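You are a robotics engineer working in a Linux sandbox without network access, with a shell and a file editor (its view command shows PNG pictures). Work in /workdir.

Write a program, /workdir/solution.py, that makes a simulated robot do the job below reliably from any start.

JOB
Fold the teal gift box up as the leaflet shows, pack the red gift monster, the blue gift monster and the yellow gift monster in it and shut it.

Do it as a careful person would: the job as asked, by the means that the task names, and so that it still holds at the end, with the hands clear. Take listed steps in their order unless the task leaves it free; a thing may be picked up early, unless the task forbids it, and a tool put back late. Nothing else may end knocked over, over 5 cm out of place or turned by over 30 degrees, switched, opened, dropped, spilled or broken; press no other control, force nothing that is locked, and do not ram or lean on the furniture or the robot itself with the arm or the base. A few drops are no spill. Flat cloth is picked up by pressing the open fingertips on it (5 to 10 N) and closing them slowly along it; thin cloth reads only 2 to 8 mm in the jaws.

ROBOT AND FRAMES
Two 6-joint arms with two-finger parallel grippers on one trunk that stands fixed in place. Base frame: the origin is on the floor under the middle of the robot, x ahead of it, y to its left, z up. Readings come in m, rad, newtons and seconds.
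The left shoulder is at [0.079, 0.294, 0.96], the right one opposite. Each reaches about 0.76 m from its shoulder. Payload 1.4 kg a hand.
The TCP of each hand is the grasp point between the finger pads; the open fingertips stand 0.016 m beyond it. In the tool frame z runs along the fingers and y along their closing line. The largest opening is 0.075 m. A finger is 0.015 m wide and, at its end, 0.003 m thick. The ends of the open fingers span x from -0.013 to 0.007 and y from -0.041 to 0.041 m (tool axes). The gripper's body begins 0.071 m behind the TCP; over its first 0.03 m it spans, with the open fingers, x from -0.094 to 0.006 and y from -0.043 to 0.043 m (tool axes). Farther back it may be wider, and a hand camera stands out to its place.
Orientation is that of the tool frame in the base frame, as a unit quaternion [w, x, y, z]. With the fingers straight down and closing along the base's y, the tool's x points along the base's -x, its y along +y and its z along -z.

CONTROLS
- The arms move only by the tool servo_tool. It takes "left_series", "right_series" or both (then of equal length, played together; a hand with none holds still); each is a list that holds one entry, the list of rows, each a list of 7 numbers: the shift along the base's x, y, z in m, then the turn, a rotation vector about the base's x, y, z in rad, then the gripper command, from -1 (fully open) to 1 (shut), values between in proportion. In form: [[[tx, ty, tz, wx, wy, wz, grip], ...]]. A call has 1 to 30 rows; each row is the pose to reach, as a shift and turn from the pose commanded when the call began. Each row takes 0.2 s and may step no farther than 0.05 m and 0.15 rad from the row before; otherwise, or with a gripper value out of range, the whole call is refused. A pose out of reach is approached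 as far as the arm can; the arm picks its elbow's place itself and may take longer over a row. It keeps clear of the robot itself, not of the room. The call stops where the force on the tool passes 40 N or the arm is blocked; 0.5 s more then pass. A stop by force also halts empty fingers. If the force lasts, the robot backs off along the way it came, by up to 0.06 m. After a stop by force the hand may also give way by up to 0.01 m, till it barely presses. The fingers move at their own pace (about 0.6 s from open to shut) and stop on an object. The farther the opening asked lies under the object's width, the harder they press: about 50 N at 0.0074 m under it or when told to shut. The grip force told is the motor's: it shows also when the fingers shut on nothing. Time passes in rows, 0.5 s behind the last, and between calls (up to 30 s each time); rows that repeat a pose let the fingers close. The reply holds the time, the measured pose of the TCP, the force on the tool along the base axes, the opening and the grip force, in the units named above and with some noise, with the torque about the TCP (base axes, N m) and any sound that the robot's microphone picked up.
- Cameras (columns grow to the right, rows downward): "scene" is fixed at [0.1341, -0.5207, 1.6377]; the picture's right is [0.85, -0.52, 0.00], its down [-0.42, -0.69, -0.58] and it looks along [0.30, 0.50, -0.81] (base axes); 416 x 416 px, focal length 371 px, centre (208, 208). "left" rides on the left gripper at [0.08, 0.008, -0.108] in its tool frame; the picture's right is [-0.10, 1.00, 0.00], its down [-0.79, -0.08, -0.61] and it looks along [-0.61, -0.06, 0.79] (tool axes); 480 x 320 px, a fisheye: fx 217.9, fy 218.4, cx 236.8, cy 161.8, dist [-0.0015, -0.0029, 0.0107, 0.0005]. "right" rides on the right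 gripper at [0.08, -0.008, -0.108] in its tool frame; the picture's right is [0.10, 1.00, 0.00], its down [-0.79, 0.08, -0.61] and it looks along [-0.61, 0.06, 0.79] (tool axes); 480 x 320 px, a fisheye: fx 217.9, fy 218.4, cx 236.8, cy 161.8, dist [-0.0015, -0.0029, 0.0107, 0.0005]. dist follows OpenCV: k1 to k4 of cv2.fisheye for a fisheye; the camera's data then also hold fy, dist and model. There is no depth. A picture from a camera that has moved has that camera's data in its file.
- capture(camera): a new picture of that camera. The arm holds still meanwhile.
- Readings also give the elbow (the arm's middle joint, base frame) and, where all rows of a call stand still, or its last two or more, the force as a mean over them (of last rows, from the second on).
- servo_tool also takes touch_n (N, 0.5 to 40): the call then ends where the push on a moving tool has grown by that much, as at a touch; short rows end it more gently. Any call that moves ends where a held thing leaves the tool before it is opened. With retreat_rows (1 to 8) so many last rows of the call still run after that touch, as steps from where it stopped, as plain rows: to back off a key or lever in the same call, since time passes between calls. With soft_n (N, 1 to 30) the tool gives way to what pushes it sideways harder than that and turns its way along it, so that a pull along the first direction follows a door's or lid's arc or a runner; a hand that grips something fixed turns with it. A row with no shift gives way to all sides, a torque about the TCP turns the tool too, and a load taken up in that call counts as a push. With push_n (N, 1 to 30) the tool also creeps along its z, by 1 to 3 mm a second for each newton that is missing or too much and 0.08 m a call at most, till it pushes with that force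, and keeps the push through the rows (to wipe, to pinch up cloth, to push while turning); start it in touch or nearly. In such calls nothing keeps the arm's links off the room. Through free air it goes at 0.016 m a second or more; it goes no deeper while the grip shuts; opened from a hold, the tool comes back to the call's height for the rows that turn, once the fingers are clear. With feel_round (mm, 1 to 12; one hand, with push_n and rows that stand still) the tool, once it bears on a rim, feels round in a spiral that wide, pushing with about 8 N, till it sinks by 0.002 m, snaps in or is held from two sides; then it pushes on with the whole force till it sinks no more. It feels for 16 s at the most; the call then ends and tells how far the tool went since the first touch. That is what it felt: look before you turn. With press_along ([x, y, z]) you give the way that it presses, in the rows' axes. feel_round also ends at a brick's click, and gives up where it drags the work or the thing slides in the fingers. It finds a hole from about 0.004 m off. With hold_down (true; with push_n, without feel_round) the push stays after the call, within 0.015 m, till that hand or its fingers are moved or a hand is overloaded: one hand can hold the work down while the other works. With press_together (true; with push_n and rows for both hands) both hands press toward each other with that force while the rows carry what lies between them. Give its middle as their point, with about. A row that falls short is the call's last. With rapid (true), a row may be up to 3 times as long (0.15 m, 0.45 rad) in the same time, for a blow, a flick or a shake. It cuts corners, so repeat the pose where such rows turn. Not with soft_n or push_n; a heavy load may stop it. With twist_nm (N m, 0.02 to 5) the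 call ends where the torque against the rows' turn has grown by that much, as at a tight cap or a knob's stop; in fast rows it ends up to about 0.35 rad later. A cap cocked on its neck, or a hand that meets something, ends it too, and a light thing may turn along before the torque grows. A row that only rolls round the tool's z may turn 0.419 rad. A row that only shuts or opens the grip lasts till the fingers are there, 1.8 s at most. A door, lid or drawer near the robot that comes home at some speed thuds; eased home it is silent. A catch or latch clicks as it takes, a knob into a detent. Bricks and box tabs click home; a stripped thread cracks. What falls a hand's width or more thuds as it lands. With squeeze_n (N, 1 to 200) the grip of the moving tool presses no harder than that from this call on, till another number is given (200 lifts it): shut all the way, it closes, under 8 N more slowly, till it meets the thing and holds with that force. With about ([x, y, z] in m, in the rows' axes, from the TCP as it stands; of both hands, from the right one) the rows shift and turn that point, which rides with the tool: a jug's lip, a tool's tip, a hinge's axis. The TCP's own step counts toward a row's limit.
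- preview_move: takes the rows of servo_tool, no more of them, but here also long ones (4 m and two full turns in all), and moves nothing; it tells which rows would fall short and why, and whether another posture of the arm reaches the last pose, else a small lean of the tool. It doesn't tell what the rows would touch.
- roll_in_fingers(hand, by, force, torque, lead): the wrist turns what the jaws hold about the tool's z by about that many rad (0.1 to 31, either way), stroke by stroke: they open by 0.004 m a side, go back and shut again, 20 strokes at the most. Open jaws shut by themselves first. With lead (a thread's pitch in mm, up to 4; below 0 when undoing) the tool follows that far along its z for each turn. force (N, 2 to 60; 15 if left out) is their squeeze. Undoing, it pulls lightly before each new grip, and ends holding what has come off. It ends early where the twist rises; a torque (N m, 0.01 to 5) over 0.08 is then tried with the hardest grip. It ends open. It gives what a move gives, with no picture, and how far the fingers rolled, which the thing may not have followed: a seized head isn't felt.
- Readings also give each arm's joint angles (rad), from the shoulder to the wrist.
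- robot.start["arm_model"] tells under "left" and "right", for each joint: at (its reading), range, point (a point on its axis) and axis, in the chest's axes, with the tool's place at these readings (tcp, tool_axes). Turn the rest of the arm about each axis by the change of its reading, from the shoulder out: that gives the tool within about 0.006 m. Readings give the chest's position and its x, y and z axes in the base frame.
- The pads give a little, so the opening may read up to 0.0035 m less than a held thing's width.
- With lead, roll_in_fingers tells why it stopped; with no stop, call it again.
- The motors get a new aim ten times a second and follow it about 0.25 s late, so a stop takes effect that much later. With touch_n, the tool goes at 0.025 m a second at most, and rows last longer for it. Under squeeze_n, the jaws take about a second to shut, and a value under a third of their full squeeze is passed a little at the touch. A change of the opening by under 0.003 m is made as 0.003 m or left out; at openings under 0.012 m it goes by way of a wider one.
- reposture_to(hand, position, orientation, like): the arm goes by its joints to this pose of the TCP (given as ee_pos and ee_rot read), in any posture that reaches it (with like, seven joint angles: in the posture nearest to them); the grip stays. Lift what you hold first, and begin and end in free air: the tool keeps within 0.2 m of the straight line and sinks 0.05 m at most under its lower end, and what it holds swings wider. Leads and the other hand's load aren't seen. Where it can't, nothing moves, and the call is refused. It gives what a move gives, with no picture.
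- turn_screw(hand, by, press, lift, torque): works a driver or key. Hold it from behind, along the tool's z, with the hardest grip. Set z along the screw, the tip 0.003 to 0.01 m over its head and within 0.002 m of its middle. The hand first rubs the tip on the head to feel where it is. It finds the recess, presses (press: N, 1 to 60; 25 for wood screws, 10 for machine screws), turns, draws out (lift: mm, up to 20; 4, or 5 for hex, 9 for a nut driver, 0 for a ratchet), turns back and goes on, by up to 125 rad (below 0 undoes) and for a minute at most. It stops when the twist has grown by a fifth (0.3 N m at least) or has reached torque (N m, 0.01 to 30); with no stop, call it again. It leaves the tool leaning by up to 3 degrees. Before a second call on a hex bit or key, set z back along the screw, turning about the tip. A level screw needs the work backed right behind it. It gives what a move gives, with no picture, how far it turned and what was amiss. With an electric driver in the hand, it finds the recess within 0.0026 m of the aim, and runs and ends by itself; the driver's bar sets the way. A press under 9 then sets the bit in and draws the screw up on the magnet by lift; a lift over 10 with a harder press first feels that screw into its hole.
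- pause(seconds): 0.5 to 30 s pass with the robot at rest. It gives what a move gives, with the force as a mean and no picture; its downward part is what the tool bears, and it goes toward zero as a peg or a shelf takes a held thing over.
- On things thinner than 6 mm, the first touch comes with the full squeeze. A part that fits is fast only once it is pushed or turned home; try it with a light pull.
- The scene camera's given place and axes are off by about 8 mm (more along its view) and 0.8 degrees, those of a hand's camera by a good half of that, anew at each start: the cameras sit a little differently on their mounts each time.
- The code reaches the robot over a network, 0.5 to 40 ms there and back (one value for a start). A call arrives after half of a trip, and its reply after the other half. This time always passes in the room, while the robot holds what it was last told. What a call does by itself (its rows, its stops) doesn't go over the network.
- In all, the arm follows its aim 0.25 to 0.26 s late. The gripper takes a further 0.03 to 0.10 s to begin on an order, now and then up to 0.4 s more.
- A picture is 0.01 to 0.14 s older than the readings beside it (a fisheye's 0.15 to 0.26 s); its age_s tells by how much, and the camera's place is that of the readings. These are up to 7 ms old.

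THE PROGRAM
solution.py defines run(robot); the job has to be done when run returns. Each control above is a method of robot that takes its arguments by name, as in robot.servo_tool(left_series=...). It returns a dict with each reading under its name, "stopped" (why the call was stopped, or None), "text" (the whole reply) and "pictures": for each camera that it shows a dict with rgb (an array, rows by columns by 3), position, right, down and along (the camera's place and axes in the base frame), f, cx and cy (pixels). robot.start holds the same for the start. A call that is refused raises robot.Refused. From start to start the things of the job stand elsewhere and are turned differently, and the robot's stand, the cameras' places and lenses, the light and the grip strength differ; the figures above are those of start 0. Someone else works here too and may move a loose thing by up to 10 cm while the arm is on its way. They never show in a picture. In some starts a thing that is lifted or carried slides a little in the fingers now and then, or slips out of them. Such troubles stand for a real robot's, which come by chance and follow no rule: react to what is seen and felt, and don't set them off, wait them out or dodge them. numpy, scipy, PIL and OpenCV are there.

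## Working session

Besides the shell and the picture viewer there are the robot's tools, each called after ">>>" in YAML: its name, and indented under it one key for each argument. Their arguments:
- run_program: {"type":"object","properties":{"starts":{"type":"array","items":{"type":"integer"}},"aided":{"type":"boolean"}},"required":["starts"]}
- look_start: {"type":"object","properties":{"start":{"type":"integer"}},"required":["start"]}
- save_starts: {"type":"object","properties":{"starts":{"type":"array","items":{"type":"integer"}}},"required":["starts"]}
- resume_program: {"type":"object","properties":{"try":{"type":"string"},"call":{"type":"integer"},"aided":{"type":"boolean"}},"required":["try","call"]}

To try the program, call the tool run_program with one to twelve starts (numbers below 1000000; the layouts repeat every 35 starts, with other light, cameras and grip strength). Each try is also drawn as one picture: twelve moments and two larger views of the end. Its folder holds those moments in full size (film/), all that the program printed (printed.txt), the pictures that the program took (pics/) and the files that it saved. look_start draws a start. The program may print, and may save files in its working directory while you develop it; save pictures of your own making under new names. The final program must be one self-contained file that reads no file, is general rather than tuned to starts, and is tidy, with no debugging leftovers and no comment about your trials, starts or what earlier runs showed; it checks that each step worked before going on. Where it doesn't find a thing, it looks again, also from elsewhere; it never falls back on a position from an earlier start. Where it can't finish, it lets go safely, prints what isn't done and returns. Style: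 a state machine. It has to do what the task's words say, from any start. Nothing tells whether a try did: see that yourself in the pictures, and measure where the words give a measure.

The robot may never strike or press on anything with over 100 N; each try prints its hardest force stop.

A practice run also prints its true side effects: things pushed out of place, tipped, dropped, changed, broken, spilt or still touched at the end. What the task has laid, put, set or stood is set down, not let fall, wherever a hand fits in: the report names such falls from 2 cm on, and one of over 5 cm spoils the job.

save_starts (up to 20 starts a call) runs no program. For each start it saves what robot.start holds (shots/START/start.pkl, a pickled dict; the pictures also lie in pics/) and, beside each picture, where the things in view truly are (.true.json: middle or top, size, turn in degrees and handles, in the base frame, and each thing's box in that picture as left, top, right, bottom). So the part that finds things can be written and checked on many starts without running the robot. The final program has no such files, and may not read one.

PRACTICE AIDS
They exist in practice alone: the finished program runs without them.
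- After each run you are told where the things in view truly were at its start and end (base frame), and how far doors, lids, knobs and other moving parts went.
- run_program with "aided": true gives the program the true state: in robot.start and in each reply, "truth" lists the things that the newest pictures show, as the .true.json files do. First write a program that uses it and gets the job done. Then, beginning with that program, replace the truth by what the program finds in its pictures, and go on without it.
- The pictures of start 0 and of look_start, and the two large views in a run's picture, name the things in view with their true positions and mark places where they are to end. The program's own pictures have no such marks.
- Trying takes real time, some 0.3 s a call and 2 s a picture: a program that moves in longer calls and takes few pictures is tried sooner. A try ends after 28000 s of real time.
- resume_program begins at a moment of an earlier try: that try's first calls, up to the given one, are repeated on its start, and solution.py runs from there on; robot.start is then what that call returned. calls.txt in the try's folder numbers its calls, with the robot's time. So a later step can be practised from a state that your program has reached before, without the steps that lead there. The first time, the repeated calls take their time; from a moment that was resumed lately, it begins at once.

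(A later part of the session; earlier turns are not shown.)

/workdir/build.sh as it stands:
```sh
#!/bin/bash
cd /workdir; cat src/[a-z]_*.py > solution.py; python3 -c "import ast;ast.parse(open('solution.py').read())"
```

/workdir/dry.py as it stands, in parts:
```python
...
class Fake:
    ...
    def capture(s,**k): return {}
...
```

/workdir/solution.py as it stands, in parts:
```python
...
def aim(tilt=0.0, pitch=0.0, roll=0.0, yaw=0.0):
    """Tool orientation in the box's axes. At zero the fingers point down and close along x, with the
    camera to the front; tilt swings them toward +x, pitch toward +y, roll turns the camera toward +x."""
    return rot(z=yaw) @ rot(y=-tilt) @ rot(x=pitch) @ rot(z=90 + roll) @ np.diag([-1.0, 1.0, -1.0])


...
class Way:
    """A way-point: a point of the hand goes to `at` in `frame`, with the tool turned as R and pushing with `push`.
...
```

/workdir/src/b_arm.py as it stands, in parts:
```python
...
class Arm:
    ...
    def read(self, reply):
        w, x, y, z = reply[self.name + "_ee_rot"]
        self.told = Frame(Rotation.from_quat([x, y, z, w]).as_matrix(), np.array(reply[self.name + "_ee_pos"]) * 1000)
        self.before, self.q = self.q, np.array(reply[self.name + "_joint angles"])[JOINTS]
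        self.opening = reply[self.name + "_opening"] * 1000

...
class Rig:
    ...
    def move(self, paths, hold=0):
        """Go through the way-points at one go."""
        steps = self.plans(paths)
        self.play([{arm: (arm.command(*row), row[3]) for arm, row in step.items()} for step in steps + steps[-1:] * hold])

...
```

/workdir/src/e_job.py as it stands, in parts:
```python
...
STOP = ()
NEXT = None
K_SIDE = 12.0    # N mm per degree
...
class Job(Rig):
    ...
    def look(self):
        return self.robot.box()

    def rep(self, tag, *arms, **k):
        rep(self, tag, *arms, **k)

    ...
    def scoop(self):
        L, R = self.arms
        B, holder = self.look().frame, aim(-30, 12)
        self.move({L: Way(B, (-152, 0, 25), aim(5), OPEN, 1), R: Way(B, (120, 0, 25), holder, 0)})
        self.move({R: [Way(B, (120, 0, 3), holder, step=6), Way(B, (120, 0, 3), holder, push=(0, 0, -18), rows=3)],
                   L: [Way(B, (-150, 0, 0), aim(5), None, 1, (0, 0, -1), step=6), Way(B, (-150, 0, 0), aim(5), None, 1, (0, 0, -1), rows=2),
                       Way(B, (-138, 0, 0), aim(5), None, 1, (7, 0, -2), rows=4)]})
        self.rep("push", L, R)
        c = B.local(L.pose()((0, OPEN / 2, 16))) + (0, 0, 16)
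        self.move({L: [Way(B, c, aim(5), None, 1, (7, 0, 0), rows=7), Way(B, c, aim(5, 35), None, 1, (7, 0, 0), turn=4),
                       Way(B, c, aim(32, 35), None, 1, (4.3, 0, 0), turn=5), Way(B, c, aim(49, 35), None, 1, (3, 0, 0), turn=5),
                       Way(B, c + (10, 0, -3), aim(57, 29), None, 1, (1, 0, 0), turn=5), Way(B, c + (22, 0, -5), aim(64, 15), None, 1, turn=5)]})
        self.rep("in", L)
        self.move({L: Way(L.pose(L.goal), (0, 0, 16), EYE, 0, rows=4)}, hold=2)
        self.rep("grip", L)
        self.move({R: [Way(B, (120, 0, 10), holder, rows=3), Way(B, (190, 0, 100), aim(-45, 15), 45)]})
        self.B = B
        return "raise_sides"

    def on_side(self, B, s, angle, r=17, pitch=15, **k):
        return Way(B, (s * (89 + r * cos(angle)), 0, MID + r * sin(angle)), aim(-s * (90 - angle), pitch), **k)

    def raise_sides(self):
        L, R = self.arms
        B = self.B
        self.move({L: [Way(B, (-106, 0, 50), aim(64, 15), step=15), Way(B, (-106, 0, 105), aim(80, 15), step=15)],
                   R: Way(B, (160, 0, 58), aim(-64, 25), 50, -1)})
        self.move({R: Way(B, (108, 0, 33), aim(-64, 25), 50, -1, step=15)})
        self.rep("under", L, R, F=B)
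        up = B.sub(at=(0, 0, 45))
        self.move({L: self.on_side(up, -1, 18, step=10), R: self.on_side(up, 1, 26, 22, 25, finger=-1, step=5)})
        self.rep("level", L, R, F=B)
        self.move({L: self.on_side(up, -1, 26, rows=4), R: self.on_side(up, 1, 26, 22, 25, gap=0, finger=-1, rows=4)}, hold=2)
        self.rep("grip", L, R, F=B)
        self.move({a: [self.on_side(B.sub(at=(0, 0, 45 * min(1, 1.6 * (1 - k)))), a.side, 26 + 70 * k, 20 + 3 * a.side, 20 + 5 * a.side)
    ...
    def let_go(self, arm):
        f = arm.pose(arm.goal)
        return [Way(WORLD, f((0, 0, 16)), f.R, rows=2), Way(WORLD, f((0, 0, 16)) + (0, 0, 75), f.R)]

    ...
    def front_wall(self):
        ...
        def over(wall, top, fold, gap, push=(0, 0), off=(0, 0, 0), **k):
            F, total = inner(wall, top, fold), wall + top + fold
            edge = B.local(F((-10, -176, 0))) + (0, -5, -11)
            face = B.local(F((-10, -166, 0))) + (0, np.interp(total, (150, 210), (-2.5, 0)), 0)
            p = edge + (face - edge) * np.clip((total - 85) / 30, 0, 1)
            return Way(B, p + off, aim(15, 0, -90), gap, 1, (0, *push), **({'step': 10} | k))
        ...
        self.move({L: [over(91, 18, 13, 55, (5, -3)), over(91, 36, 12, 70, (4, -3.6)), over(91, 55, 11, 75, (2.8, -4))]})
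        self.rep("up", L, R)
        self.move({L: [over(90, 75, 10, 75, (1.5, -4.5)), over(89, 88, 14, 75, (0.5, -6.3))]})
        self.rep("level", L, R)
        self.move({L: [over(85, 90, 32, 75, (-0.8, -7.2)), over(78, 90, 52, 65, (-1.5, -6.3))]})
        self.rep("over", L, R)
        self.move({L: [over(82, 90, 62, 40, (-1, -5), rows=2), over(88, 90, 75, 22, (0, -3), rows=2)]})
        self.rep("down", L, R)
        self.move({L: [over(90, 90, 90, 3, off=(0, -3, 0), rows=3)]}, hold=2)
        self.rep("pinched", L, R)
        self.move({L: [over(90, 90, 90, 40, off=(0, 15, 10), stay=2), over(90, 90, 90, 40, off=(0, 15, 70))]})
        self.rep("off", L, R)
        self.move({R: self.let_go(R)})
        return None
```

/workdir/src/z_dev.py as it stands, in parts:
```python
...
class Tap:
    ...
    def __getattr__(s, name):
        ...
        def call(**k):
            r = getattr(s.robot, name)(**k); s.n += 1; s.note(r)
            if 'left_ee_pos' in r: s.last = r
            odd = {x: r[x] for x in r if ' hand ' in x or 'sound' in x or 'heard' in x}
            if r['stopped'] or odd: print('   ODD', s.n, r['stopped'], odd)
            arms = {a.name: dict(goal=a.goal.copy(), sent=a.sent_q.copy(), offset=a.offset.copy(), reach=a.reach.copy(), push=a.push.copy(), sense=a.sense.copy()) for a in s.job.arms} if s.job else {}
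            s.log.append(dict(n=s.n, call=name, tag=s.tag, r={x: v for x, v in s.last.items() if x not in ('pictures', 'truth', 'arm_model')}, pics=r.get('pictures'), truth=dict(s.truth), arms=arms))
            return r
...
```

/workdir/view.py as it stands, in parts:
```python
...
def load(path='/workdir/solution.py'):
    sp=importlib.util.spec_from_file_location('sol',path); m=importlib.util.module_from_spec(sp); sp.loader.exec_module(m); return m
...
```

```bash
cd /workdir && cat runs/046*/out.txt; ls runs/046* runs/046*/film; cat view.py | head -60; cat dry.py; cat lg.py; cat tmp/t.py
```

```text
resume (0.0, '/workdir/runs/042_start13/ck_61_136.60.pkl')
drift [np.float64(0.0), np.float64(0.0)]
== front_wall after call 61 t=136.6
 62 ready: L tip(-12 -143 21) err(-5 -3 0) F(1 0 -2) g74.9 R tip(29 31 3) err(1 -3 -0) F(-2 2 -16) g0.0 | box [408 144 741] -83 t0 FW=20 LS=87 LFE=91 LBE=92 RS=84 RFE=92 RBE=91
 63 first: L tip(-6 -44 82) err(1 -0 -1) F(-0 3 -0) g45.2 R tip(28 30 2) err(0 -4 -1) F(-2 2 -17) g0.0 | box [409 144 741] -83 t0 FW=91 WT=8 IW=5 LS=87 LFE=91 LBE=92 RS=84 RFE=92 RBE=91
 64 second: L tip(-12 -174 52) err(-5 -4 0) F(1 1 -2) g0.0 R tip(29 30 3) err(1 -3 -1) F(-3 2 -17) g0.0 | box [409 144 741] -83 t0 FW=41 LS=87 LFE=92 LBE=92 RS=84 RFE=92 RBE=91
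 65 upright: L tip(-7 -88 90) err(1 1 -2) F(-0 3 1) g39.6 R tip(28 30 3) err(0 -3 0) F(-3 2 -17) g0.0 | box [409 144 741] -83 t0 FW=91 WT=8 IW=6 LS=87 LFE=92 LBE=92 RS=84 RFE=92 RBE=91
 66 up: L tip(-7 -75 67) err(1 1 -3) F(-0 1 -1) g74.9 R tip(28 30 3) err(0 -3 0) F(-3 2 -17) g0.0 | box [409 144 741] -83 t0 FW=91 WT=59 IW=14 LS=87 LFE=100 LBE=92 RS=85 RFE=96 RBE=91
 67 level: L tip(-7 -76 45) err(1 -3 -1) F(-0 -0 -6) g74.9 R tip(28 30 3) err(0 -3 -0) F(-3 2 -17) g0.0 | box [409 144 741] -83 t0 FW=91 WT=74 IW=35 LS=88 LFE=97 LBE=92 RS=88 RFE=97 RBE=91
 68 over: L tip(-9 -84 24) err(-2 -1 -5) F(-1 -3 -1) g65.3 R tip(28 30 3) err(0 -3 -0) F(-3 2 -17) g0.0 | box [409 144 741] -83 t0 FW=88 WT=81 IW=67 LS=88 LFE=89 LBE=92 RS=88 RFE=89 RBE=91
 69 down: L tip(-5 -66 16) err(2 3 -1) F(-0 -1 -1) g20.5 R tip(28 30 3) err(0 -3 -0) F(-3 2 -17) g0.0 | box [409 144 741] -83 t0 FW=88 WT=80 IW=84 LS=88 LFE=90 LBE=92 RS=88 RFE=90 RBE=91
 70 pinched: L tip(-4 -71 16) err(3 0 1) F(-0 1 -2) g8.6 R tip(28 30 3) err(1 -3 -0) F(-3 2 -17) g0.0 | box [409 144 741] -83 t0 FW=90 WT=68 IW=112 LS=88 LFE=90 LBE=92 RS=88 RFE=90 RBE=91
 71 off: L tip(-5 -73 84) err(2 -0 -1) F(-0 0 0) g39.6 R tip(28 31 3) err(-0 -2 0) F(-3 2 -18) g0.0 | box [409 144 741] -83 t0 FW=51 WT=43 IW=58 LS=87 LFE=88 LBE=92 RS=85 RFE=87 RBE=91
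== END None after call 72 t=167.3 box [409 145 741] -83 t0 FW=51 WT=43 IW=58 LS=87 LFE=88 LBE=92 RS=85 RFE=87 RBE=91
runs/046_start13:
calls.txt
ck_72_167.30.pkl
film
film.png
log.pkl
out.txt
printed.txt
solution.py

runs/046_start13/film:
00_122s.png
01_122s.png
02_133s.png
03_133s.png
04_142s.png
05_142s.png
06_152s.png
07_152s.png
08_160s.png
09_160s.png
10_167s.png
11_167s.png
"""Kinematic dry run and drawing."""
import sys,pickle,importlib.util,os,numpy as np,cv2
from scipy.spatial import ConvexHull
def load(path='/workdir/solution.py'):
    sp=importlib.util.spec_from_file_location('sol',path); m=importlib.util.module_from_spec(sp); sp.loader.exec_module(m); return m
S=load()
def boxpts(x,y,z): return np.array([(a,b,c) for a in x for b in y for c in z],float)
def hand_parts(gap):
    P=[]
    for s in (1,-1):
        g=gap/2
        P.append(np.array([(x,s*(g+y),16) for x in (-6,7) for y in (0,2.5)]+[(x,s*(g+y),-20) for x in (-42,7) for y in (0,11)],float))
        P.append(np.array([(x,s*(g+y),-20) for x in (-42,7) for y in (0,11)]+[(7,s*(g+y),-62) for y in (0,22)]+[(-94,s*(g+y),-60) for y in (0,10)]+[(x,s*(g+y),-71) for x in (-94,7) for y in (0,14)],float))
    P.append(boxpts((-94,6),(-45,45),(-71,-90))); P.append(boxpts((-75,-13),(-31,31),(-90,-190)))
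    P.append(boxpts((70,96),(-18,18),(-102,-128))); P.append(boxpts((-10,75),(-6,6),(-117,-129)))
    return P
def solids(box,hands,links=()):
    out=[]
    if box is not None:
        for n,(par,piv,o,poly) in S.PANELS.items():
            F=box.panel(n); p=np.array(poly,float)
            out.append((F(np.r_[np.c_[p,0*p[:,0]],np.c_[p,0*p[:,0]+3]]),(40,170,170),n))
    for (F,gap),col in zip(hands,((200,90,90),(90,90,210))):
        for p in hand_parts(gap): out.append((F(p),col,'hand'))
    for pts in links:
        for a,b in zip(pts,pts[1:]):
            c=boxpts((-22,22),(-22,22),(-22,22)); out.append((np.r_[a+c,b+c],(210,210,210),'link'))
    return out
def draw(sol,F,az,el,centre=(0,30,60),scale=1.0,size=(420,330),text=''):
    """Orthographic z-buffer drawing in frame F, seen from azimuth az (0 = from the box front) and elevation el."""
    V=S.rot(z=az)@S.rot(x=-el); right,fwd,up=V.T
    W,H=size; im=np.full((H,W,3),250,np.uint8); zb=np.full((H,W),1e9); ids=np.zeros((H,W),int); k=0
    sol=[(F(boxpts((-400,400),(-400,400),(-10,-0.2))),(235,215,180),'t')]+sol
    for pts,col,_ in sol:
        p=F.local(pts)-centre; q=np.c_[W/2+scale*p@right,H/2-scale*p@up,p@fwd*scale]
        h=ConvexHull(q)
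        for tri,eq in zip(h.simplices,h.equations):
            if eq[2]>-1e-3: continue
            m=np.zeros((H,W),np.uint8); cv2.fillConvexPoly(m,np.round(q[tri,:2]*16).astype(np.int32),1,shift=4)
            yy,xx=np.nonzero(m); z=np.clip(-(eq[0]*xx+eq[1]*yy+eq[3])/eq[2],q[tri,2].min(),q[tri,2].max()); ok=z<zb[yy,xx]; yy,xx=yy[ok],xx[ok]
            zb[yy,xx]=z[ok]; im[yy,xx]=np.array(col)*(0.72+0.28*(eq[:3]@[-0.4,-0.6,-0.7])); ids[yy,xx]=k
        k+=1
    e=(ids!=np.roll(ids,1,0))|(ids!=np.roll(ids,1,1)); im[e]=im[e]*0.55
    cv2.putText(im,text,(3,13),0,0.42,(0,0,0),1); return im
def sheet(ims,n,path='/workdir/tmp/a.png'):
    while len(ims)%n: ims.append(ims[0]*0+255)
    cv2.imwrite(path,np.vstack([np.hstack(ims[i:i+n]) for i in range(0,len(ims),n)])[...,::-1])
def start(s): return pickle.load(open(f'/workdir/shots/{s%35}/start.pkl','rb'))
def logbox(l):
    t=l['truth']['']; return S.Box(t['centre'][0]*1000,t['centre'][1]*1000,t['yaw'],{n:l['truth'][n]['now'] for n in S.CREASES if n in l['truth']})
def show(run,calls,views=((0,15),(90,10),(0,89)),per=1,**kw):
    log=pickle.load(open(f'/workdir/runs/{run}/log.pkl','rb')); st=start(13); arms=[S.Arm(n,st) for n in ('left','right')]; ims=[]
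    for l in log:
        if l['n'] not in calls: continue
        for a in arms: a.read(l['r']); a.offset=l['arms'][a.name]['offset']; a.reach=l['arms'][a.name]['reach']
        b=logbox(l); sol=solids(b,[(a.pose(),a.opening) for a in arms])
        ims+=[draw(sol,b.frame,*v,text=f"{l['n']} {l['tag']}",**kw) for v in views]
    sheet(ims,len(views)*per)
"""Dry run: ideal arms, the truth frozen at a given box."""
import sys,os; sys.path.insert(0,'/workdir')
from view import *
class Fake:
    Refused=Exception
    def __init__(s,box=None): s.start=start(13); s.b=box; s.frames=[]; s.rows=0
    def box(s): return s.b
    def capture(s,**k): return {}
    def pause(s,**k): return {}
from scipy.optimize import nnls
def hdist(A,B):
    c=A.mean(0); A=A-c; B=B-c; w=1e4
    M=np.vstack([np.c_[A.T,-B.T],np.r_[np.full(len(A),w),np.zeros(len(B))],np.r_[np.zeros(len(A)),np.full(len(B),w)]])
    return nnls(M,np.r_[0,0,0,w,w],maxiter=2000)[1]
def hands_dist(h):
    P=[[F(p) for p in hand_parts(g)] for F,g in h]
    return min((round(hdist(a,b)),i,j) for i,a in enumerate(P[0]) for j,b in enumerate(P[1]))
def dry(states,box,setup=None,boxes={}):
    f=Fake(box); job=S.Job(f); job.st=13
    def send(rows):
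        for a,p in rows.items(): a.sent=p[-1][0]; a.q=a.goal.copy(); a.before=a.q; a.opening=max(a.gap,2); 
        f.rows+=max(map(len,rows.values()))+2.5
    def rep(tag,*a,**k): f.frames.append((tag,[(a.pose(),a.gap) for a in job.arms],getattr(job,'shown',None) or f.b,[a.chain.links(a.q)[1][[1,2,3,4,5]] for a in job.arms]))
    job.send=send
    play=job.play; f.close=[]
    def plans(paths,old=job.plans):
        st=old(paths)
        for step in st:
            h=[(a.pose(step[a][0]),step[a][3]) if a in step else (a.pose(a.goal),a.gap) for a in job.arms]
            f.close.append((*hands_dist(h),f.frames[-1][0] if f.frames else ''))
        return st
    job.plans=plans
    for a in job.arms: a.observe=lambda l: None
    job.rep=rep
    if setup: setup(job)
    for st in states:
        f.b=boxes.get(st,f.b)
        try: job.step(st)
        except S.Halt as e: print(st,'after',f.frames[-1][0] if f.frames else '',e); break
    print('time',round(f.rows*0.2),'closest',min(f.close,default=None)); return f
def showf(f,tags=None,views=((0,15),(90,10),(0,89)),per=1,links=False,**kw):
    ims=[]
    for tag,h,b,lk in f.frames:
        if tags is None or tag in tags: ims+=[draw(solids(b,h,lk if links else ()),b.frame,*v,text=tag,**kw) for v in views]
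    sheet(ims,len(views)*per)
import sys; sys.path.insert(0,'/workdir')
from view import *
np.set_printoptions(precision=0,suppress=True,linewidth=200)
def table(run,a0=0,a1=999,which='LR'):
    log=pickle.load(open(f'/workdir/runs/{run}/log.pkl','rb')); st=start(13); arms=[S.Arm(n,st) for n in ('left','right')]
    r=lambda v:' '.join(f'{x:4.0f}' for x in v)
    for l in log:
        if not a0<=l['n']<=a1: continue
        b=logbox(l); out=[]
        for a in arms:
            d=l['arms'][a.name]; a.read(l['r']); a.offset,a.reach,a.goal,a.sent_q,a.sense=d['offset'],d['reach'],d['goal'],d['sent'],d['sense']
            f=a.force(a.sent_q-a.q-a.sense*a.friction(a.q)); B=b.frame
            if a.name[0].upper() in which: out.append(f"{a.name[0].upper()}({r(B.local(a.pose()((0,0,16))))}) e({r(-a.error()@B.R)}) F({' '.join(f'{x:4.1f}' for x in f@B.R)}) g{a.opening:.0f}")
        print(l['n'],*out,f"| {r(b.place)} t{l['truth']['']['tilt']}",' '.join(f'{S.AB[n]}={v:.0f}' for n,v in b.angles.items() if abs(v)>8))
if __name__=='__main__': table(sys.argv[1],*map(int,sys.argv[2:4]),*sys.argv[4:])
import sys; sys.path.insert(0,'/workdir')
from dry import *
for x,y in ((390,140),(390,220),(430,220),(409,145)):
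    b=S.Box(x,y,-81,{'left side':86,'right side':86,'left front ear':93,'right front ear':93,'left back ear':93,'right back ear':93})
    f=dry(['tip_forward','front_wall'],b,boxes={'front_wall':b.bent({'front wall':21})})
```

View /workdir/start0/pics/000_scene.png

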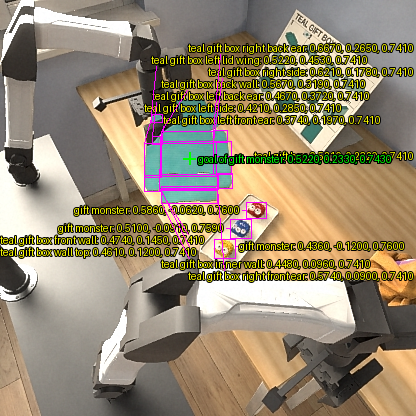

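```bash
cd /workdir && python3 - <<'E'
s=open('src/e_job.py').read()
old=s[s.index("        self.move({L: [over(90, 90, 90, 3, off=(0, -3, 0), rows=3)]}, hold=2)"):s.index("        self.move({L: [over(90, 90, 90, 40, off=(0, 15, 10)")]
new='''        for gap, down in (15, 5), (11.5, 8), (11.5, 14), (8, 14), (8, 22):
            self.move({L: [over(90, 90, 90, gap, (0, -down), (0, -1, 0), rows=2)]}, hold=1)
            self.rep(f"pinched {gap} {down}", L)
            print(self.reply["text"][-200:] if "click" in self.reply["text"] else "")
'''
s=s.replace(old,new)
open('src/e_job.py','w').write(s)
E
sh build.sh
```

```text
(no output)
```

>>> resume_program:
  try: "042_start13"
  call: 61
  aided: true

```text
start 13: the program ran to its end; ended at 168 s after 14 calls; force stops 1, the hardest at 40 N; side effects: gift pack is still touched; gift pack inner is still touched; picture: runs/047_start13/film.png
truly, at the start (base frame, m): teal gift box middle [0.441, 0.059, 0.741], turned -70.0 degrees; gift monster middle [0.573, -0.158, 0.76], turned -166.0 degrees; teal gift box inside top [0.442, 0.059, 0.743], turned -70.0 degrees; gift monster middle [0.593, -0.237, 0.759], turned -166.0 degrees; gift monster middle [0.613, -0.314, 0.76], turned -166.0 degrees; teal gift box inner wall middle [0.296, 0.005, 0.741], turned to -0.0 degrees (shut 90.0, open 0.0); teal gift box wall top middle [0.322, 0.015, 0.741], turned to -0.0 degrees (shut 90.0, open 0.0); teal gift box left front ear middle [0.308, 0.131, 0.741], turned to -0.0 degrees (shut 90.0, open 0.0); teal gift box front wall middle [0.348, 0.025, 0.741], turned to -0.0 degrees (shut 90.0, open 0.0); teal gift box right front ear middle [0.386, -0.082, 0.741], turned to -0.0 degrees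 (shut 90.0, open 0.0); teal gift box left side middle [0.401, 0.165, 0.741], turned to 0.0 degrees (shut 90.0, open 0.0); teal gift box right side middle [0.48, -0.048, 0.741], turned to 0.0 degrees (shut 90.0, open 0.0); gift tray middle [0.593, -0.236, 0.745], turned -166.0 degrees; teal gift box left back ear middle [0.494, 0.199, 0.741], turned to 0.0 degrees (shut 90.0, open 0.0); teal gift box back wall middle [0.533, 0.093, 0.741], turned to -0.0 degrees (shut 90.0, open 0.0); teal gift box right back ear middle [0.572, -0.014, 0.741], turned to 0.0 degrees (shut 90.0, open 0.0)
truly, at the end (base frame, m): teal gift box middle [0.408, 0.143, 0.741], turned -83.0 degrees; gift monster middle [0.573, -0.158, 0.76], turned -166.0 degrees; teal gift box inside top [0.41, 0.144, 0.743], turned -83.0 degrees; gift monster middle [0.593, -0.237, 0.759], turned -166.0 degrees; gift monster middle [0.613, -0.314, 0.76], turned -166.0 degrees; teal gift box front wall middle [0.335, 0.134, 0.766], turned to 89.9 degrees (shut 90.0, open 0.0); teal gift box inner wall middle [0.342, 0.135, 0.769], turned to 109.0 degrees (shut 90.0, open 0.0); teal gift box wall top middle [0.338, 0.134, 0.792], turned to 69.4 degrees (shut 90.0, open 0.0); teal gift box left front ear middle [0.33, 0.194, 0.767], turned to 89.9 degrees (shut 90.0, open 0.0); teal gift box right back ear middle [0.486, 0.091, 0.767], turned to 91.2 degrees (shut 90.0, open 0.0); teal gift box right side middle [0.42, 0.054, 0.766], turned to 88.3 degrees (shut 90.0, open 0.0); teal gift box right front ear middle [0.346, 0.074, 0.767], turned to 89.9 degrees (shut 90.0, open 0.0); teal gift box back wall middle [0.506, 0.156, 0.742], turned to 0.1 degrees (shut 90.0, open 0.0); teal gift box left back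 ear middle [0.47, 0.214, 0.767], turned to 91.5 degrees (shut 90.0, open 0.0); teal gift box left side middle [0.397, 0.232, 0.766], turned to 88.3 degrees (shut 90.0, open 0.0); teal gift box lid middle [0.599, 0.168, 0.742], turned to -0.1 degrees (shut 90.0, open 0.0)
truly, parts that move: teal gift box inner wall turns from 90 (shut) to 0 (open) degrees: -0 at the start, -0 to 109 on the way, 109 at the end; teal gift box wall top turns from 90 (shut) to 0 (open) degrees: -0 at the start, -0 to 92.6 on the way, 69.4 at the end; teal gift box left front ear turns from 90 (shut) to 0 (open) degrees: -0 at the start, -0 to 100 on the way, 89.9 at the end; teal gift box front wall turns from 90 (shut) to 0 (open) degrees: -0 at the start, -0 to 90.9 on the way, 89.9 at the end; teal gift box right front ear turns from 90 (shut) to 0 (open) degrees: -0 at the start, -0 to 97.1 on the way, 89.9 at the end; teal gift box left side turns from 90 (shut) to 0 (open) degrees: 0 at the start, 0 to 89.4 on the way, 88.3 at the end; teal gift box right side turns from 90 (shut) to 0 (open) degrees: 0 at the start, 0 to 89.3 on the way, 88.3 at the end; teal gift box left back ear turns from 90 (shut) to 0 (open) degrees: 0 at the start, 0 to 96.6 on the way, 91.5 at the end
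```

```bash
cd /workdir && cat runs/$(ls runs | tail -1)/out.txt | tail -16
```

```text
 68 over: L tip(-9 -83 24) err(-1 -1 -6) F(-1 -3 -1) g65.3 R tip(26 32 3) err(-0 -3 -0) F(-2 2 -16) g0.0 | box [408 143 741] -83 t0 FW=88 WT=93 IW=54 LS=89 LFE=90 LBE=92 RS=89 RFE=90 RBE=91
 69 down: L tip(-6 -65 17) err(2 3 -1) F(-0 -1 -1) g22.1 R tip(26 31 3) err(-0 -3 -0) F(-2 2 -17) g0.0 | box [408 143 741] -83 t0 FW=89 WT=93 IW=68 LS=89 LFE=90 LBE=92 RS=89 RFE=90 RBE=91
 70 pinched 15 5: L tip(-5 -69 17) err(3 6 2) F(0 -0 -6) g16.2 | box [408 143 741] -83 t0 FW=89 WT=78 IW=91 LS=88 LFE=90 LBE=92 RS=88 RFE=90 RBE=91

 71 pinched 11.5 8: L tip(-6 -69 17) err(2 4 2) F(-0 -0 -8) g14.2 | box [408 143 741] -83 t0 FW=90 WT=74 IW=97 LS=88 LFE=90 LBE=92 RS=88 RFE=90 RBE=91

 72 pinched 11.5 14: L tip(-6 -70 16) err(2 3 1) F(-0 -1 -14) g13.9 | box [408 143 741] -83 t0 FW=90 WT=73 IW=99 LS=88 LFE=90 LBE=92 RS=88 RFE=90 RBE=91

 73 pinched 8 14: L tip(-7 -71 15) err(1 -0 0) F(0 -0 -14) g9.9 | box [408 143 741] -83 t0 FW=90 WT=70 IW=108 LS=88 LFE=90 LBE=92 RS=88 RFE=90 RBE=91

 74 pinched 8 22: L tip(-8 -73 11) err(1 -1 -3) F(-0 -0 -21) g10.2 | box [408 143 741] -83 t0 FW=90 WT=70 IW=109 LS=88 LFE=90 LBE=92 RS=88 RFE=90 RBE=91

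   ODD 75 stopped in row 2 (left hand): the force on the tool passed its limit at 40 N (the readings are from after the stop); the commanded pose is now the measured one {}
un_path>.Halt: the move was cut short (stopped in row 2 (left hand): the force on the tool passed its limit at 40 N (the readings are from after the stop); the commanded pose is now the measured one)

75 box [408 143 741] -83 t0 FW=90 WT=69 IW=109 LS=88 LFE=90 LBE=92 RS=88 RFE=90 RBE=91
```

```bash
cd /workdir && python3 - <<'E'
s=open('src/e_job.py').read()
old=s[s.index("        for gap, down in (15, 5)"):]
new='''        self.B = B
        return "latch"

    def latch(self):
        L, R = self.arms
        B = self.B

        def at(gap, down=0, y=0, z=14, pitch=0, **k):
            return Way(B, (-10, -70.5 + y, z), aim(15, pitch, -90), gap, push=(0, 0, -down), **k)
        for gap, down in (12, 3), (4, 6), (7.5, 10), (11, 10), (15, 5):
            self.move({L: at(gap, down, rows=2)}, hold=2)
            self.rep(f"pinched {gap} {down}", L)
            print(self.reply["text"][-200:] if "click" in self.reply["text"] else "")
        self.move({L: [at(40, stay=2), at(40, z=80)]})
        self.rep("off", L, R)
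        self.move({R: self.let_go(R)})
        return None
'''
s=s.replace(old,new)
open('src/e_job.py','w').write(s)
E
sh build.sh; head -8 runs/047*/out.txt; diff runs/046*/solution.py runs/047*/solution.py
```

```text
resume (0.0, '/workdir/runs/042_start13/ck_61_136.60.pkl')
drift [np.float64(0.0), np.float64(0.0)]
== front_wall after call 61 t=136.6
 62 ready: L tip(-14 -144 21) err(-6 -3 -0) F(1 0 -1) g74.9 R tip(27 31 2) err(0 -3 -1) F(-2 1 -15) g0.0 | box [408 143 741] -83 t0 FW=20 LS=87 LFE=91 LBE=92 RS=84 RFE=92 RBE=91
 63 first: L tip(-7 -43 83) err(1 -0 -0) F(0 3 -0) g44.9 R tip(27 31 3) err(-0 -3 -0) F(-2 2 -15) g0.0 | box [408 143 741] -83 t0 FW=91 WT=7 IW=5 LS=87 LFE=91 LBE=92 RS=84 RFE=92 RBE=91
 64 second: L tip(-14 -172 52) err(-5 -4 0) F(1 0 -2) g0.0 R tip(27 31 2) err(0 -3 -1) F(-2 2 -16) g0.0 | box [408 143 741] -83 t0 FW=41 LS=87 LFE=91 LBE=92 RS=84 RFE=92 RBE=91
 65 upright: L tip(-7 -87 90) err(1 1 -2) F(-0 2 1) g39.6 R tip(27 32 3) err(-0 -3 -0) F(-2 2 -16) g0.0 | box [408 143 741] -83 t0 FW=91 WT=8 IW=6 LS=87 LFE=91 LBE=92 RS=84 RFE=92 RBE=91
 66 up: L tip(-8 -75 68) err(0 0 -2) F(-0 2 -2) g74.9 R tip(26 32 3) err(-0 -3 -0) F(-2 2 -16) g0.0 | box [408 143 741] -83 t0 FW=91 WT=58 IW=13 LS=87 LFE=100 LBE=92 RS=84 RFE=96 RBE=91
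609,610c609,612
<         self.move({L: [over(90, 90, 90, 3, off=(0, -3, 0), rows=3)]}, hold=2)
<         self.rep("pinched", L, R)
---
>         for gap, down in (15, 5), (11.5, 8), (11.5, 14), (8, 14), (8, 22):
>             self.move({L: [over(90, 90, 90, gap, (0, -down), (0, -1, 0), rows=2)]}, hold=1)
>             self.rep(f"pinched {gap} {down}", L)
>             print(self.reply["text"][-200:] if "click" in self.reply["text"] else "")
```

>>> resume_program:
  try: "042_start13"
  call: 61
  aided: true

```text
start 13: the program ran to its end; ended at 172 s after 15 calls; force stops 0; side effects: none; picture: runs/048_start13/film.png
truly, at the start (base frame, m): teal gift box middle [0.441, 0.059, 0.741], turned -70.0 degrees; gift monster middle [0.573, -0.158, 0.76], turned -166.0 degrees; teal gift box inside top [0.442, 0.059, 0.743], turned -70.0 degrees; gift monster middle [0.593, -0.237, 0.759], turned -166.0 degrees; gift monster middle [0.613, -0.314, 0.76], turned -166.0 degrees; teal gift box inner wall middle [0.296, 0.005, 0.741], turned to -0.0 degrees (shut 90.0, open 0.0); teal gift box wall top middle [0.322, 0.015, 0.741], turned to -0.0 degrees (shut 90.0, open 0.0); teal gift box left front ear middle [0.308, 0.131, 0.741], turned to -0.0 degrees (shut 90.0, open 0.0); teal gift box front wall middle [0.348, 0.025, 0.741], turned to -0.0 degrees (shut 90.0, open 0.0); teal gift box right front ear middle [0.386, -0.082, 0.741], turned to -0.0 degrees (shut 90.0, open 0.0); teal gift box left side middle [0.401, 0.165, 0.741], turned to 0.0 degrees (shut 90.0, open 0.0); teal gift box right side middle [0.48, -0.048, 0.741], turned to 0.0 degrees (shut 90.0, open 0.0); gift tray middle [0.593, -0.236, 0.745], turned -166.0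 degrees; teal gift box left back ear middle [0.494, 0.199, 0.741], turned to 0.0 degrees (shut 90.0, open 0.0); teal gift box back wall middle [0.533, 0.093, 0.741], turned to -0.0 degrees (shut 90.0, open 0.0); teal gift box right back ear middle [0.572, -0.014, 0.741], turned to 0.0 degrees (shut 90.0, open 0.0)
truly, at the end (base frame, m): teal gift box middle [0.409, 0.144, 0.741], turned -83.0 degrees; gift monster middle [0.573, -0.158, 0.76], turned -166.0 degrees; teal gift box inside top [0.411, 0.145, 0.743], turned -83.0 degrees; gift monster middle [0.593, -0.237, 0.759], turned -166.0 degrees; gift monster middle [0.613, -0.314, 0.76], turned -166.0 degrees; teal gift box wall top middle [0.339, 0.136, 0.792], turned to 73.5 degrees (shut 90.0, open 0.0); teal gift box inner wall middle [0.342, 0.136, 0.768], turned to 105.3 degrees (shut 90.0, open 0.0); teal gift box front wall middle [0.335, 0.135, 0.766], turned to 89.7 degrees (shut 90.0, open 0.0); teal gift box left front ear middle [0.331, 0.195, 0.767], turned to 89.6 degrees (shut 90.0, open 0.0); teal gift box right back ear middle [0.486, 0.092, 0.767], turned to 91.2 degrees (shut 90.0, open 0.0); teal gift box right front ear middle [0.346, 0.076, 0.767], turned to 89.8 degrees (shut 90.0, open 0.0); teal gift box right side middle [0.42, 0.055, 0.766], turned to 88.4 degrees (shut 90.0, open 0.0); teal gift box back wall middle [0.507, 0.157, 0.742], turned to 0.1 degrees (shut 90.0, open 0.0); teal gift box left back ear middle [0.471, 0.215, 0.767], turned to 91.4 degrees (shut 90.0, open 0.0); teal gift box left side middle [0.398, 0.233, 0.766], turned to 88.5 degrees (shut 90.0, open 0.0); teal gift box lid middle [0.6, 0.169, 0.742], turned to -0.1 degrees (shut 90.0, open 0.0)
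truly, parts that move: teal gift box inner wall turns from 90 (shut) to 0 (open) degrees: -0 at the start, -0 to 108.9 on the way, 105.3 at the end; teal gift box wall top turns from 90 (shut) to 0 (open) degrees: -0 at the start, -0 to 86 on the way, 73.5 at the end; teal gift box left front ear turns from 90 (shut) to 0 (open) degrees: -0 at the start, -0 to 99.6 on the way, 89.6 at the end; teal gift box front wall turns from 90 (shut) to 0 (open) degrees: -0 at the start, -0 to 90.9 on the way, 89.7 at the end; teal gift box right front ear turns from 90 (shut) to 0 (open) degrees: -0 at the start, -0 to 97 on the way, 89.8 at the end; teal gift box left side turns from 90 (shut) to 0 (open) degrees: 0 at the start, 0 to 88.8 on the way, 88.5 at the end; teal gift box right side turns from 90 (shut) to 0 (open) degrees: 0 at the start, 0 to 88.7 on the way, 88.4 at the end; teal gift box left back ear turns from 90 (shut) to 0 (open) degrees: 0 at the start, 0 to 96.6 on the way, 91.4 at the end
```

```bash
cd /workdir && cat runs/$(ls runs | tail -1)/out.txt | tail -20
```

```text
 63 first: L tip(-7 -44 82) err(1 -0 -1) F(0 3 0) g44.9 R tip(27 31 3) err(1 -2 -0) F(-2 2 -16) g0.0 | box [409 143 741] -83 t0 FW=91 WT=7 IW=5 LS=87 LFE=91 LBE=92 RS=84 RFE=92 RBE=91
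 64 second: L tip(-12 -174 52) err(-5 -4 0) F(1 1 -2) g0.0 R tip(28 31 3) err(0 -3 -0) F(-2 2 -16) g0.0 | box [409 144 741] -83 t0 FW=42 LS=87 LFE=91 LBE=92 RS=84 RFE=92 RBE=91
 65 upright: L tip(-5 -88 90) err(2 1 -2) F(-0 3 1) g39.3 R tip(27 31 3) err(-0 -2 0) F(-2 2 -17) g0.0 | box [409 144 741] -83 t0 FW=91 WT=7 IW=6 LS=87 LFE=91 LBE=92 RS=84 RFE=92 RBE=91
 66 up: L tip(-6 -75 67) err(1 1 -3) F(-0 1 -1) g74.9 R tip(27 31 3) err(-0 -2 0) F(-2 2 -17) g0.0 | box [409 144 741] -83 t0 FW=91 WT=59 IW=14 LS=87 LFE=100 LBE=92 RS=85 RFE=96 RBE=91
 67 level: L tip(-6 -75 45) err(1 -2 -1) F(-0 -0 -5) g74.9 R tip(27 31 3) err(-0 -2 0) F(-2 2 -17) g0.0 | box [409 144 741] -83 t0 FW=91 WT=78 IW=31 LS=88 LFE=97 LBE=92 RS=88 RFE=97 RBE=91
 68 over: L tip(-7 -83 24) err(-0 -0 -5) F(-1 -3 -1) g65.3 R tip(27 31 3) err(-1 -2 0) F(-2 2 -17) g0.0 | box [409 144 741] -83 t0 FW=88 WT=86 IW=61 LS=89 LFE=89 LBE=92 RS=89 RFE=89 RBE=91
 69 down: L tip(-6 -66 16) err(2 3 -1) F(-0 -1 -1) g21.8 R tip(27 31 3) err(-1 -2 0) F(-2 2 -17) g0.0 | box [409 144 741] -83 t0 FW=89 WT=86 IW=76 LS=89 LFE=90 LBE=92 RS=89 RFE=90 RBE=91
== latch after call 69 t=161.1
 70 pinched 12 3: L tip(-5 -70 15) err(3 2 1) F(0 0 -5) g13.9 | box [409 144 741] -83 t0 FW=90 WT=71 IW=101 LS=88 LFE=90 LBE=92 RS=88 RFE=91 RBE=91

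 71 pinched 4 6: L tip(-6 -72 14) err(1 -0 0) F(0 0 -7) g8.6 | box [409 144 741] -83 t0 FW=90 WT=71 IW=109 LS=88 LFE=90 LBE=91 RS=88 RFE=90 RBE=91

 72 pinched 7.5 10: L tip(-6 -72 14) err(1 -0 0) F(0 0 -11) g8.6 | box [409 144 741] -83 t0 FW=90 WT=71 IW=109 LS=88 LFE=90 LBE=91 RS=88 RFE=90 RBE=91

 73 pinched 11 10: L tip(-8 -74 5) err(-1 -2 -9) F(-1 -1 -1) g10.9 | box [409 144 741] -83 t0 FW=90 WT=74 IW=106 LS=88 LFE=90 LBE=91 RS=88 RFE=90 RBE=91

 74 pinched 15 5: L tip(-8 -75 5) err(-0 -3 -9) F(-1 -1 3) g13.9 | box [409 144 741] -83 t0 FW=90 WT=74 IW=106 LS=88 LFE=90 LBE=91 RS=88 RFE=90 RBE=91

 75 off: L tip(1 -70 80) err(7 1 -0) F(-2 -0 2) g39.9 R tip(28 32 3) err(0 -1 -0) F(-3 2 -17) g0.0 | box [409 144 741] -83 t0 FW=90 WT=74 IW=105 LS=88 LFE=90 LBE=91 RS=88 RFE=90 RBE=91
== END None after call 76 t=171.8 box [409 144 741] -83 t0 FW=90 WT=74 IW=105 LS=88 LFE=90 LBE=91 RS=88 RFE=90 RBE=91
```

```bash
cd /workdir && python3 - <<'E'
import pickle
log=pickle.load(open('runs/048_start13/log.pkl','rb'))
for l in log[-8:]:
    r=l['r']; print(l['n'],[k for k in r if not k.startswith(('left_','right_','chest'))], repr(r['text'][:120]), repr(r['text'][-150:]))
    print({k:v['now'] for k,v in l['truth'].items() if k in('front wall','wall top','inner wall')})
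print(log[-1]['truth']['inner wall'])
E
cat runs/048_start13/calls.txt | tail -8 | cut -c1-250
```

```text
69 ['stopped', 'text', 'time', "left joints allow a turn about the tool's z of"] 'time: 161.1\nleft_ee_pos: [0.3419, 0.1398, 0.771]\nleft_ee_rot: [0.109, 0.658, 0.741, -0.08]\nleft_wrist_force: [-2.7, 0.9,' "he tool's z of: [1.047, -3.142]\nchest position: [-0.0002, -0.0001, 0.96]\nchest axes: [[1.0, 0.0, 0.0003], [0.0, 1.0, 0.0001], [-0.0003, -0.0001, 1.0]]"
{'inner wall': 75.9, 'wall top': 85.9, 'front wall': 88.6}
70 ['stopped', 'text', 'time', "left joints allow a turn about the tool's z of"] 'time: 162.4\nleft_ee_pos: [0.3383, 0.1387, 0.7701]\nleft_ee_rot: [0.105, 0.659, 0.74, -0.086]\nleft_wrist_force: [-1.8, 0.9' "he tool's z of: [1.047, -3.142]\nchest position: [-0.0003, -0.0002, 0.96]\nchest axes: [[1.0, 0.0, 0.0005], [0.0, 1.0, 0.0002], [-0.0005, -0.0002, 1.0]]"
{'inner wall': 101.0, 'wall top': 71.1, 'front wall': 90.1}
71 ['stopped', 'text', 'time', "left joints allow a turn about the tool's z of"] 'time: 163.8\nleft_ee_pos: [0.3359, 0.1391, 0.7694]\nleft_ee_rot: [0.104, 0.655, 0.743, -0.089]\nleft_wrist_force: [2.3, -0.' "he tool's z of: [1.047, -3.142]\nchest position: [-0.0003, -0.0002, 0.96]\nchest axes: [[1.0, 0.0, 0.0004], [0.0, 1.0, 0.0002], [-0.0004, -0.0002, 1.0]]"
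{'inner wall': 108.9, 'wall top': 71.2, 'front wall': 89.9}
72 ['stopped', 'text', 'time', "left joints allow a turn about the tool's z of"] 'time: 165.1\nleft_ee_pos: [0.3355, 0.1395, 0.7689]\nleft_ee_rot: [0.103, 0.655, 0.743, -0.088]\nleft_wrist_force: [1.4, -0.' "he tool's z of: [1.047, -3.142]\nchest position: [-0.0003, -0.0002, 0.96]\nchest axes: [[1.0, 0.0, 0.0005], [0.0, 1.0, 0.0002], [-0.0005, -0.0002, 1.0]]"
{'inner wall': 108.9, 'wall top': 71.2, 'front wall': 89.9}
73 ['stopped', 'text', 'time', "left joints allow a turn about the tool's z of"] 'time: 167.0\nleft_ee_pos: [0.3344, 0.1416, 0.7592]\nleft_ee_rot: [0.103, 0.656, 0.743, -0.086]\nleft_wrist_force: [1.4, -0.' "he tool's z of: [1.047, -3.142]\nchest position: [-0.0002, -0.0002, 0.96]\nchest axes: [[1.0, 0.0, 0.0004], [0.0, 1.0, 0.0002], [-0.0004, -0.0002, 1.0]]"
{'inner wall': 106.0, 'wall top': 73.9, 'front wall': 89.8}
74 ['stopped', 'text', 'time', "left joints allow a turn about the tool's z of"] 'time: 168.3\nleft_ee_pos: [0.3333, 0.1408, 0.7596]\nleft_ee_rot: [0.102, 0.656, 0.743, -0.088]\nleft_wrist_force: [0.1, 0.8' "he tool's z of: [1.047, -3.142]\nchest position: [-0.0002, -0.0001, 0.96]\nchest axes: [[1.0, 0.0, 0.0004], [0.0, 1.0, 0.0002], [-0.0004, -0.0002, 1.0]]"
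{'inner wall': 105.9, 'wall top': 73.9, 'front wall': 89.8}
75 ['stopped', 'text', 'time', "left joints allow a turn about the tool's z of"] 'time: 170.1\nleft_ee_pos: [0.3378, 0.1337, 0.8341]\nleft_ee_rot: [0.121, 0.654, 0.74, -0.097]\nleft_wrist_force: [-0.6, -0.' "he tool's z of: [1.047, -3.142]\nchest position: [-0.0002, -0.0001, 0.96]\nchest axes: [[1.0, 0.0, 0.0004], [0.0, 1.0, 0.0002], [-0.0004, -0.0002, 1.0]]"
{'inner wall': 105.3, 'wall top': 73.5, 'front wall': 89.7}
76 ['stopped', 'text', 'time', "right joints allow a turn about the tool's z of"] 'time: 171.8\nleft_ee_pos: [0.3322, 0.1373, 0.8338]\nleft_ee_rot: [0.107, 0.654, 0.742, -0.099]\nleft_wrist_force: [-0.4, -0' "urn about the tool's z of: [1.745, -0.175]\nchest position: [0.0001, -0.0, 0.96]\nchest axes: [[1.0, 0.0, 0.0001], [0.0, 1.0, 0.0], [-0.0001, 0.0, 1.0]]"
{'inner wall': 105.3, 'wall top': 73.5, 'front wall': 89.7}
{'name': 'teal gift box inner wall', 'centre': [0.342, 0.136, 0.768], 'handles': [[0.343, 0.136, 0.752]], 'moves': 'turns', 'axis': [-0.13, 0.99, 0.0], 'pivot': [0.342, 0.136, 0.792], 'now': 105.3, 'shut_open': [90.0, 0.0], 'n': 76}
69 161.1 s servo_tool
70 162.4 s servo_tool
71 163.8 s servo_tool
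72 165.1 s servo_tool
73 167.0 s servo_tool
74 168.3 s servo_tool
75 170.1 s servo_tool
76 171.8 s servo_tool
```

View /workdir/runs/048_start13/film/11_172s.png

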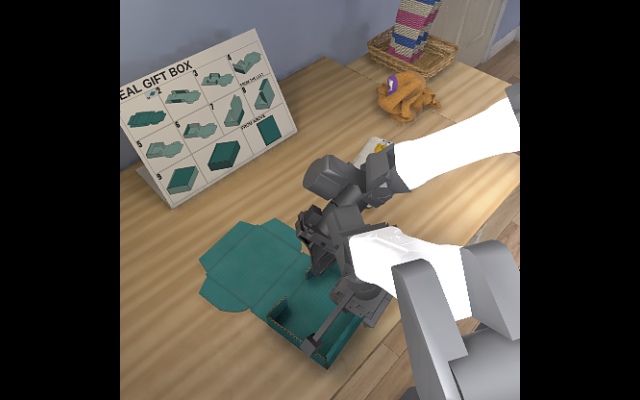

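```bash
cd /workdir && python3 - <<'E'
s=open('src/e_job.py').read()
s+='''
    def seat(self):
        L, R = self.arms
        B = self.look().frame

        def at(z, down=0, **k):
            return Way(B, (-20, -69.5, z), aim(15, 5), 0, push=(0, 0, -down), **k)
        self.move({L: [at(100, stay=2), at(65, stay=1)], R: Way(B, (170, -60, 120), aim(-30, 25))})
        self.rep("over", L)
        for down in 5, 10, 16, 24, 30:
            self.move({L: at(54, down, step=6, rows=2)}, hold=1)
            self.rep(f"press {down}", L)
        self.move({L: [at(54, rows=3), at(100)]})
        self.rep("off", L)
        self.robot.capture(camera="left")
        return None
'''
s=s.replace("NEXT = None","NEXT = 'seat'")
open('src/e_job.py','w').write(s)
s=open('src/z_dev.py').read()
s=s.replace("odd = {x: r[x] for x in r if ' hand ' in x or 'sound' in x or 'heard' in x}","odd = {x: r[x] for x in r if not x.startswith(('left_', 'right_', 'chest', 'left joints', 'right joints')) and x not in ('stopped', 'text', 'time', 'pictures', 'truth')}\n            odd |= {'text': x for x in r['text'].split('\\n') if 'click' in x or 'thud' in x}")
open('src/z_dev.py','w').write(s)
E
sh build.sh
```

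```text
(no output)
```

>>> resume_program:
  try: "048_start13"
  call: 76
  aided: true

```text
start 13: the program ran to its end; ended at 183 s after 8 calls; force stops 0; side effects: none; picture: runs/049_start13/film.png
truly, at the start (base frame, m): teal gift box middle [0.441, 0.059, 0.741], turned -70.0 degrees; gift monster middle [0.573, -0.158, 0.76], turned -166.0 degrees; teal gift box inside top [0.442, 0.059, 0.743], turned -70.0 degrees; gift monster middle [0.593, -0.237, 0.759], turned -166.0 degrees; gift monster middle [0.613, -0.314, 0.76], turned -166.0 degrees; teal gift box inner wall middle [0.296, 0.005, 0.741], turned to -0.0 degrees (shut 90.0, open 0.0); teal gift box wall top middle [0.322, 0.015, 0.741], turned to -0.0 degrees (shut 90.0, open 0.0); teal gift box left front ear middle [0.308, 0.131, 0.741], turned to -0.0 degrees (shut 90.0, open 0.0); teal gift box front wall middle [0.348, 0.025, 0.741], turned to -0.0 degrees (shut 90.0, open 0.0); teal gift box right front ear middle [0.386, -0.082, 0.741], turned to -0.0 degrees (shut 90.0, open 0.0); teal gift box left side middle [0.401, 0.165, 0.741], turned to 0.0 degrees (shut 90.0, open 0.0); teal gift box right side middle [0.48, -0.048, 0.741], turned to 0.0 degrees (shut 90.0, open 0.0); gift tray middle [0.593, -0.236, 0.745], turned -166.0 degrees; teal gift box left back ear middle [0.494, 0.199, 0.741], turned to 0.0 degrees (shut 90.0, open 0.0); teal gift box back wall middle [0.533, 0.093, 0.741], turned to -0.0 degrees (shut 90.0, open 0.0); teal gift box right back ear middle [0.572, -0.014, 0.741], turned to 0.0 degrees (shut 90.0, open 0.0)
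truly, at the end (base frame, m): teal gift box middle [0.409, 0.144, 0.741], turned -83.0 degrees; gift monster middle [0.573, -0.158, 0.76], turned -166.0 degrees; teal gift box inside top [0.411, 0.145, 0.743], turned -83.0 degrees; gift monster middle [0.593, -0.237, 0.759], turned -166.0 degrees; gift monster middle [0.613, -0.314, 0.76], turned -166.0 degrees; teal gift box wall top middle [0.339, 0.136, 0.791], turned to 82.7 degrees (shut 90.0, open 0.0); teal gift box inner wall middle [0.342, 0.136, 0.767], turned to 96.4 degrees (shut 90.0, open 0.0); teal gift box front wall middle [0.335, 0.135, 0.766], turned to 89.4 degrees (shut 90.0, open 0.0); teal gift box left side middle [0.398, 0.233, 0.766], turned to 88.9 degrees (shut 90.0, open 0.0); teal gift box right side middle [0.42, 0.056, 0.766], turned to 88.9 degrees (shut 90.0, open 0.0); teal gift box left back ear middle [0.471, 0.215, 0.766], turned to 91.4 degrees (shut 90.0, open 0.0); teal gift box right back ear middle [0.487, 0.092, 0.767], turned to 91.2 degrees (shut 90.0, open 0.0); teal gift box back wall middle [0.507, 0.157, 0.742], turned to 0.0 degrees (shut 90.0, open 0.0); teal gift box lid middle [0.6, 0.169, 0.742], turned to -0.0 degrees (shut 90.0, open 0.0); teal gift box left lid wing middle [0.59, 0.271, 0.742], turned to 0.1 degrees (shut 90.0, open 0.0); teal gift box right lid wing middle [0.616, 0.067, 0.742], turned to 1.2 degrees (shut 90.0, open 0.0)
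truly, parts that move: teal gift box inner wall turns from 90 (shut) to 0 (open) degrees: -0 at the start, -0 to 108.9 on the way, 96.4 at the end; teal gift box wall top turns from 90 (shut) to 0 (open) degrees: -0 at the start, -0 to 86 on the way, 82.7 at the end; teal gift box left front ear turns from 90 (shut) to 0 (open) degrees: -0 at the start, -0 to 99.6 on the way, 89.6 at the end; teal gift box front wall turns from 90 (shut) to 0 (open) degrees: -0 at the start, -0 to 90.9 on the way, 89.4 at the end; teal gift box right front ear turns from 90 (shut) to 0 (open) degrees: -0 at the start, -0 to 97 on the way, 89.6 at the end; teal gift box left side turns from 90 (shut) to 0 (open) degrees: 0 at the start, 0 to 88.9 on the way, 88.9 at the end; teal gift box right side turns from 90 (shut) to 0 (open) degrees: 0 at the start, 0 to 88.9 on the way, 88.9 at the end; teal gift box left back ear turns from 90 (shut) to 0 (open) degrees: 0 at the start, 0 to 96.6 on the way, 91.4 at the end
```

```bash
cd /workdir && cat runs/$(ls runs | tail -1)/out.txt | tail -20
```

```text
resume (0.0, '/workdir/runs/048_start13/ck_76_171.80.pkl')
drift [np.float64(0.0), np.float64(0.0)]
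== seat after call 76 t=171.8
 77 over: L tip(-22 -75 59) err(-2 -5 -6) F(-1 0 3) g0.0 | box [409 144 741] -83 t0 FW=90 WT=74 IW=105 LS=88 LFE=90 LBE=91 RS=88 RFE=90 RBE=91
   ODD 78 None {'heard': 'click, click', 'text': 'heard: click, click'}
 78 press 5: L tip(-24 -74 53) err(-4 -4 -1) F(1 0 -4) g0.0 | box [409 144 741] -83 t0 FW=90 WT=81 IW=98 LS=89 LFE=90 LBE=91 RS=89 RFE=90 RBE=91
 79 press 10: L tip(-25 -75 52) err(-4 -5 -2) F(1 0 -10) g0.0 | box [409 144 741] -83 t0 FW=90 WT=81 IW=98 LS=89 LFE=90 LBE=91 RS=89 RFE=90 RBE=91
 80 press 16: L tip(-25 -75 51) err(-5 -5 -3) F(0 0 -15) g0.0 | box [409 144 741] -83 t0 FW=90 WT=81 IW=98 LS=89 LFE=90 LBE=91 RS=89 RFE=90 RBE=91
 81 press 24: L tip(-26 -77 48) err(-6 -7 -5) F(-0 -0 -22) g0.0 | box [409 144 741] -83 t0 FW=90 WT=82 IW=97 LS=89 LFE=91 LBE=91 RS=89 RFE=91 RBE=91
 82 press 30: L tip(-28 -79 45) err(-7 -9 -8) F(-1 -0 -26) g0.0 | box [409 144 741] -83 t0 FW=90 WT=83 IW=96 LS=89 LFE=91 LBE=91 RS=89 RFE=91 RBE=91
 83 off: L tip(-17 -61 105) err(3 8 5) F(0 -1 -1) g0.0 | box [409 144 741] -83 t0 FW=89 WT=83 IW=96 LS=89 LFE=90 LBE=91 RS=89 RFE=90 RBE=91
   ODD 84 None {'taken': ''}
== END None after call 84 t=183.1 box [409 144 741] -83 t0 FW=89 WT=83 IW=96 LS=89 LFE=90 LBE=91 RS=89 RFE=90 RBE=91
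```

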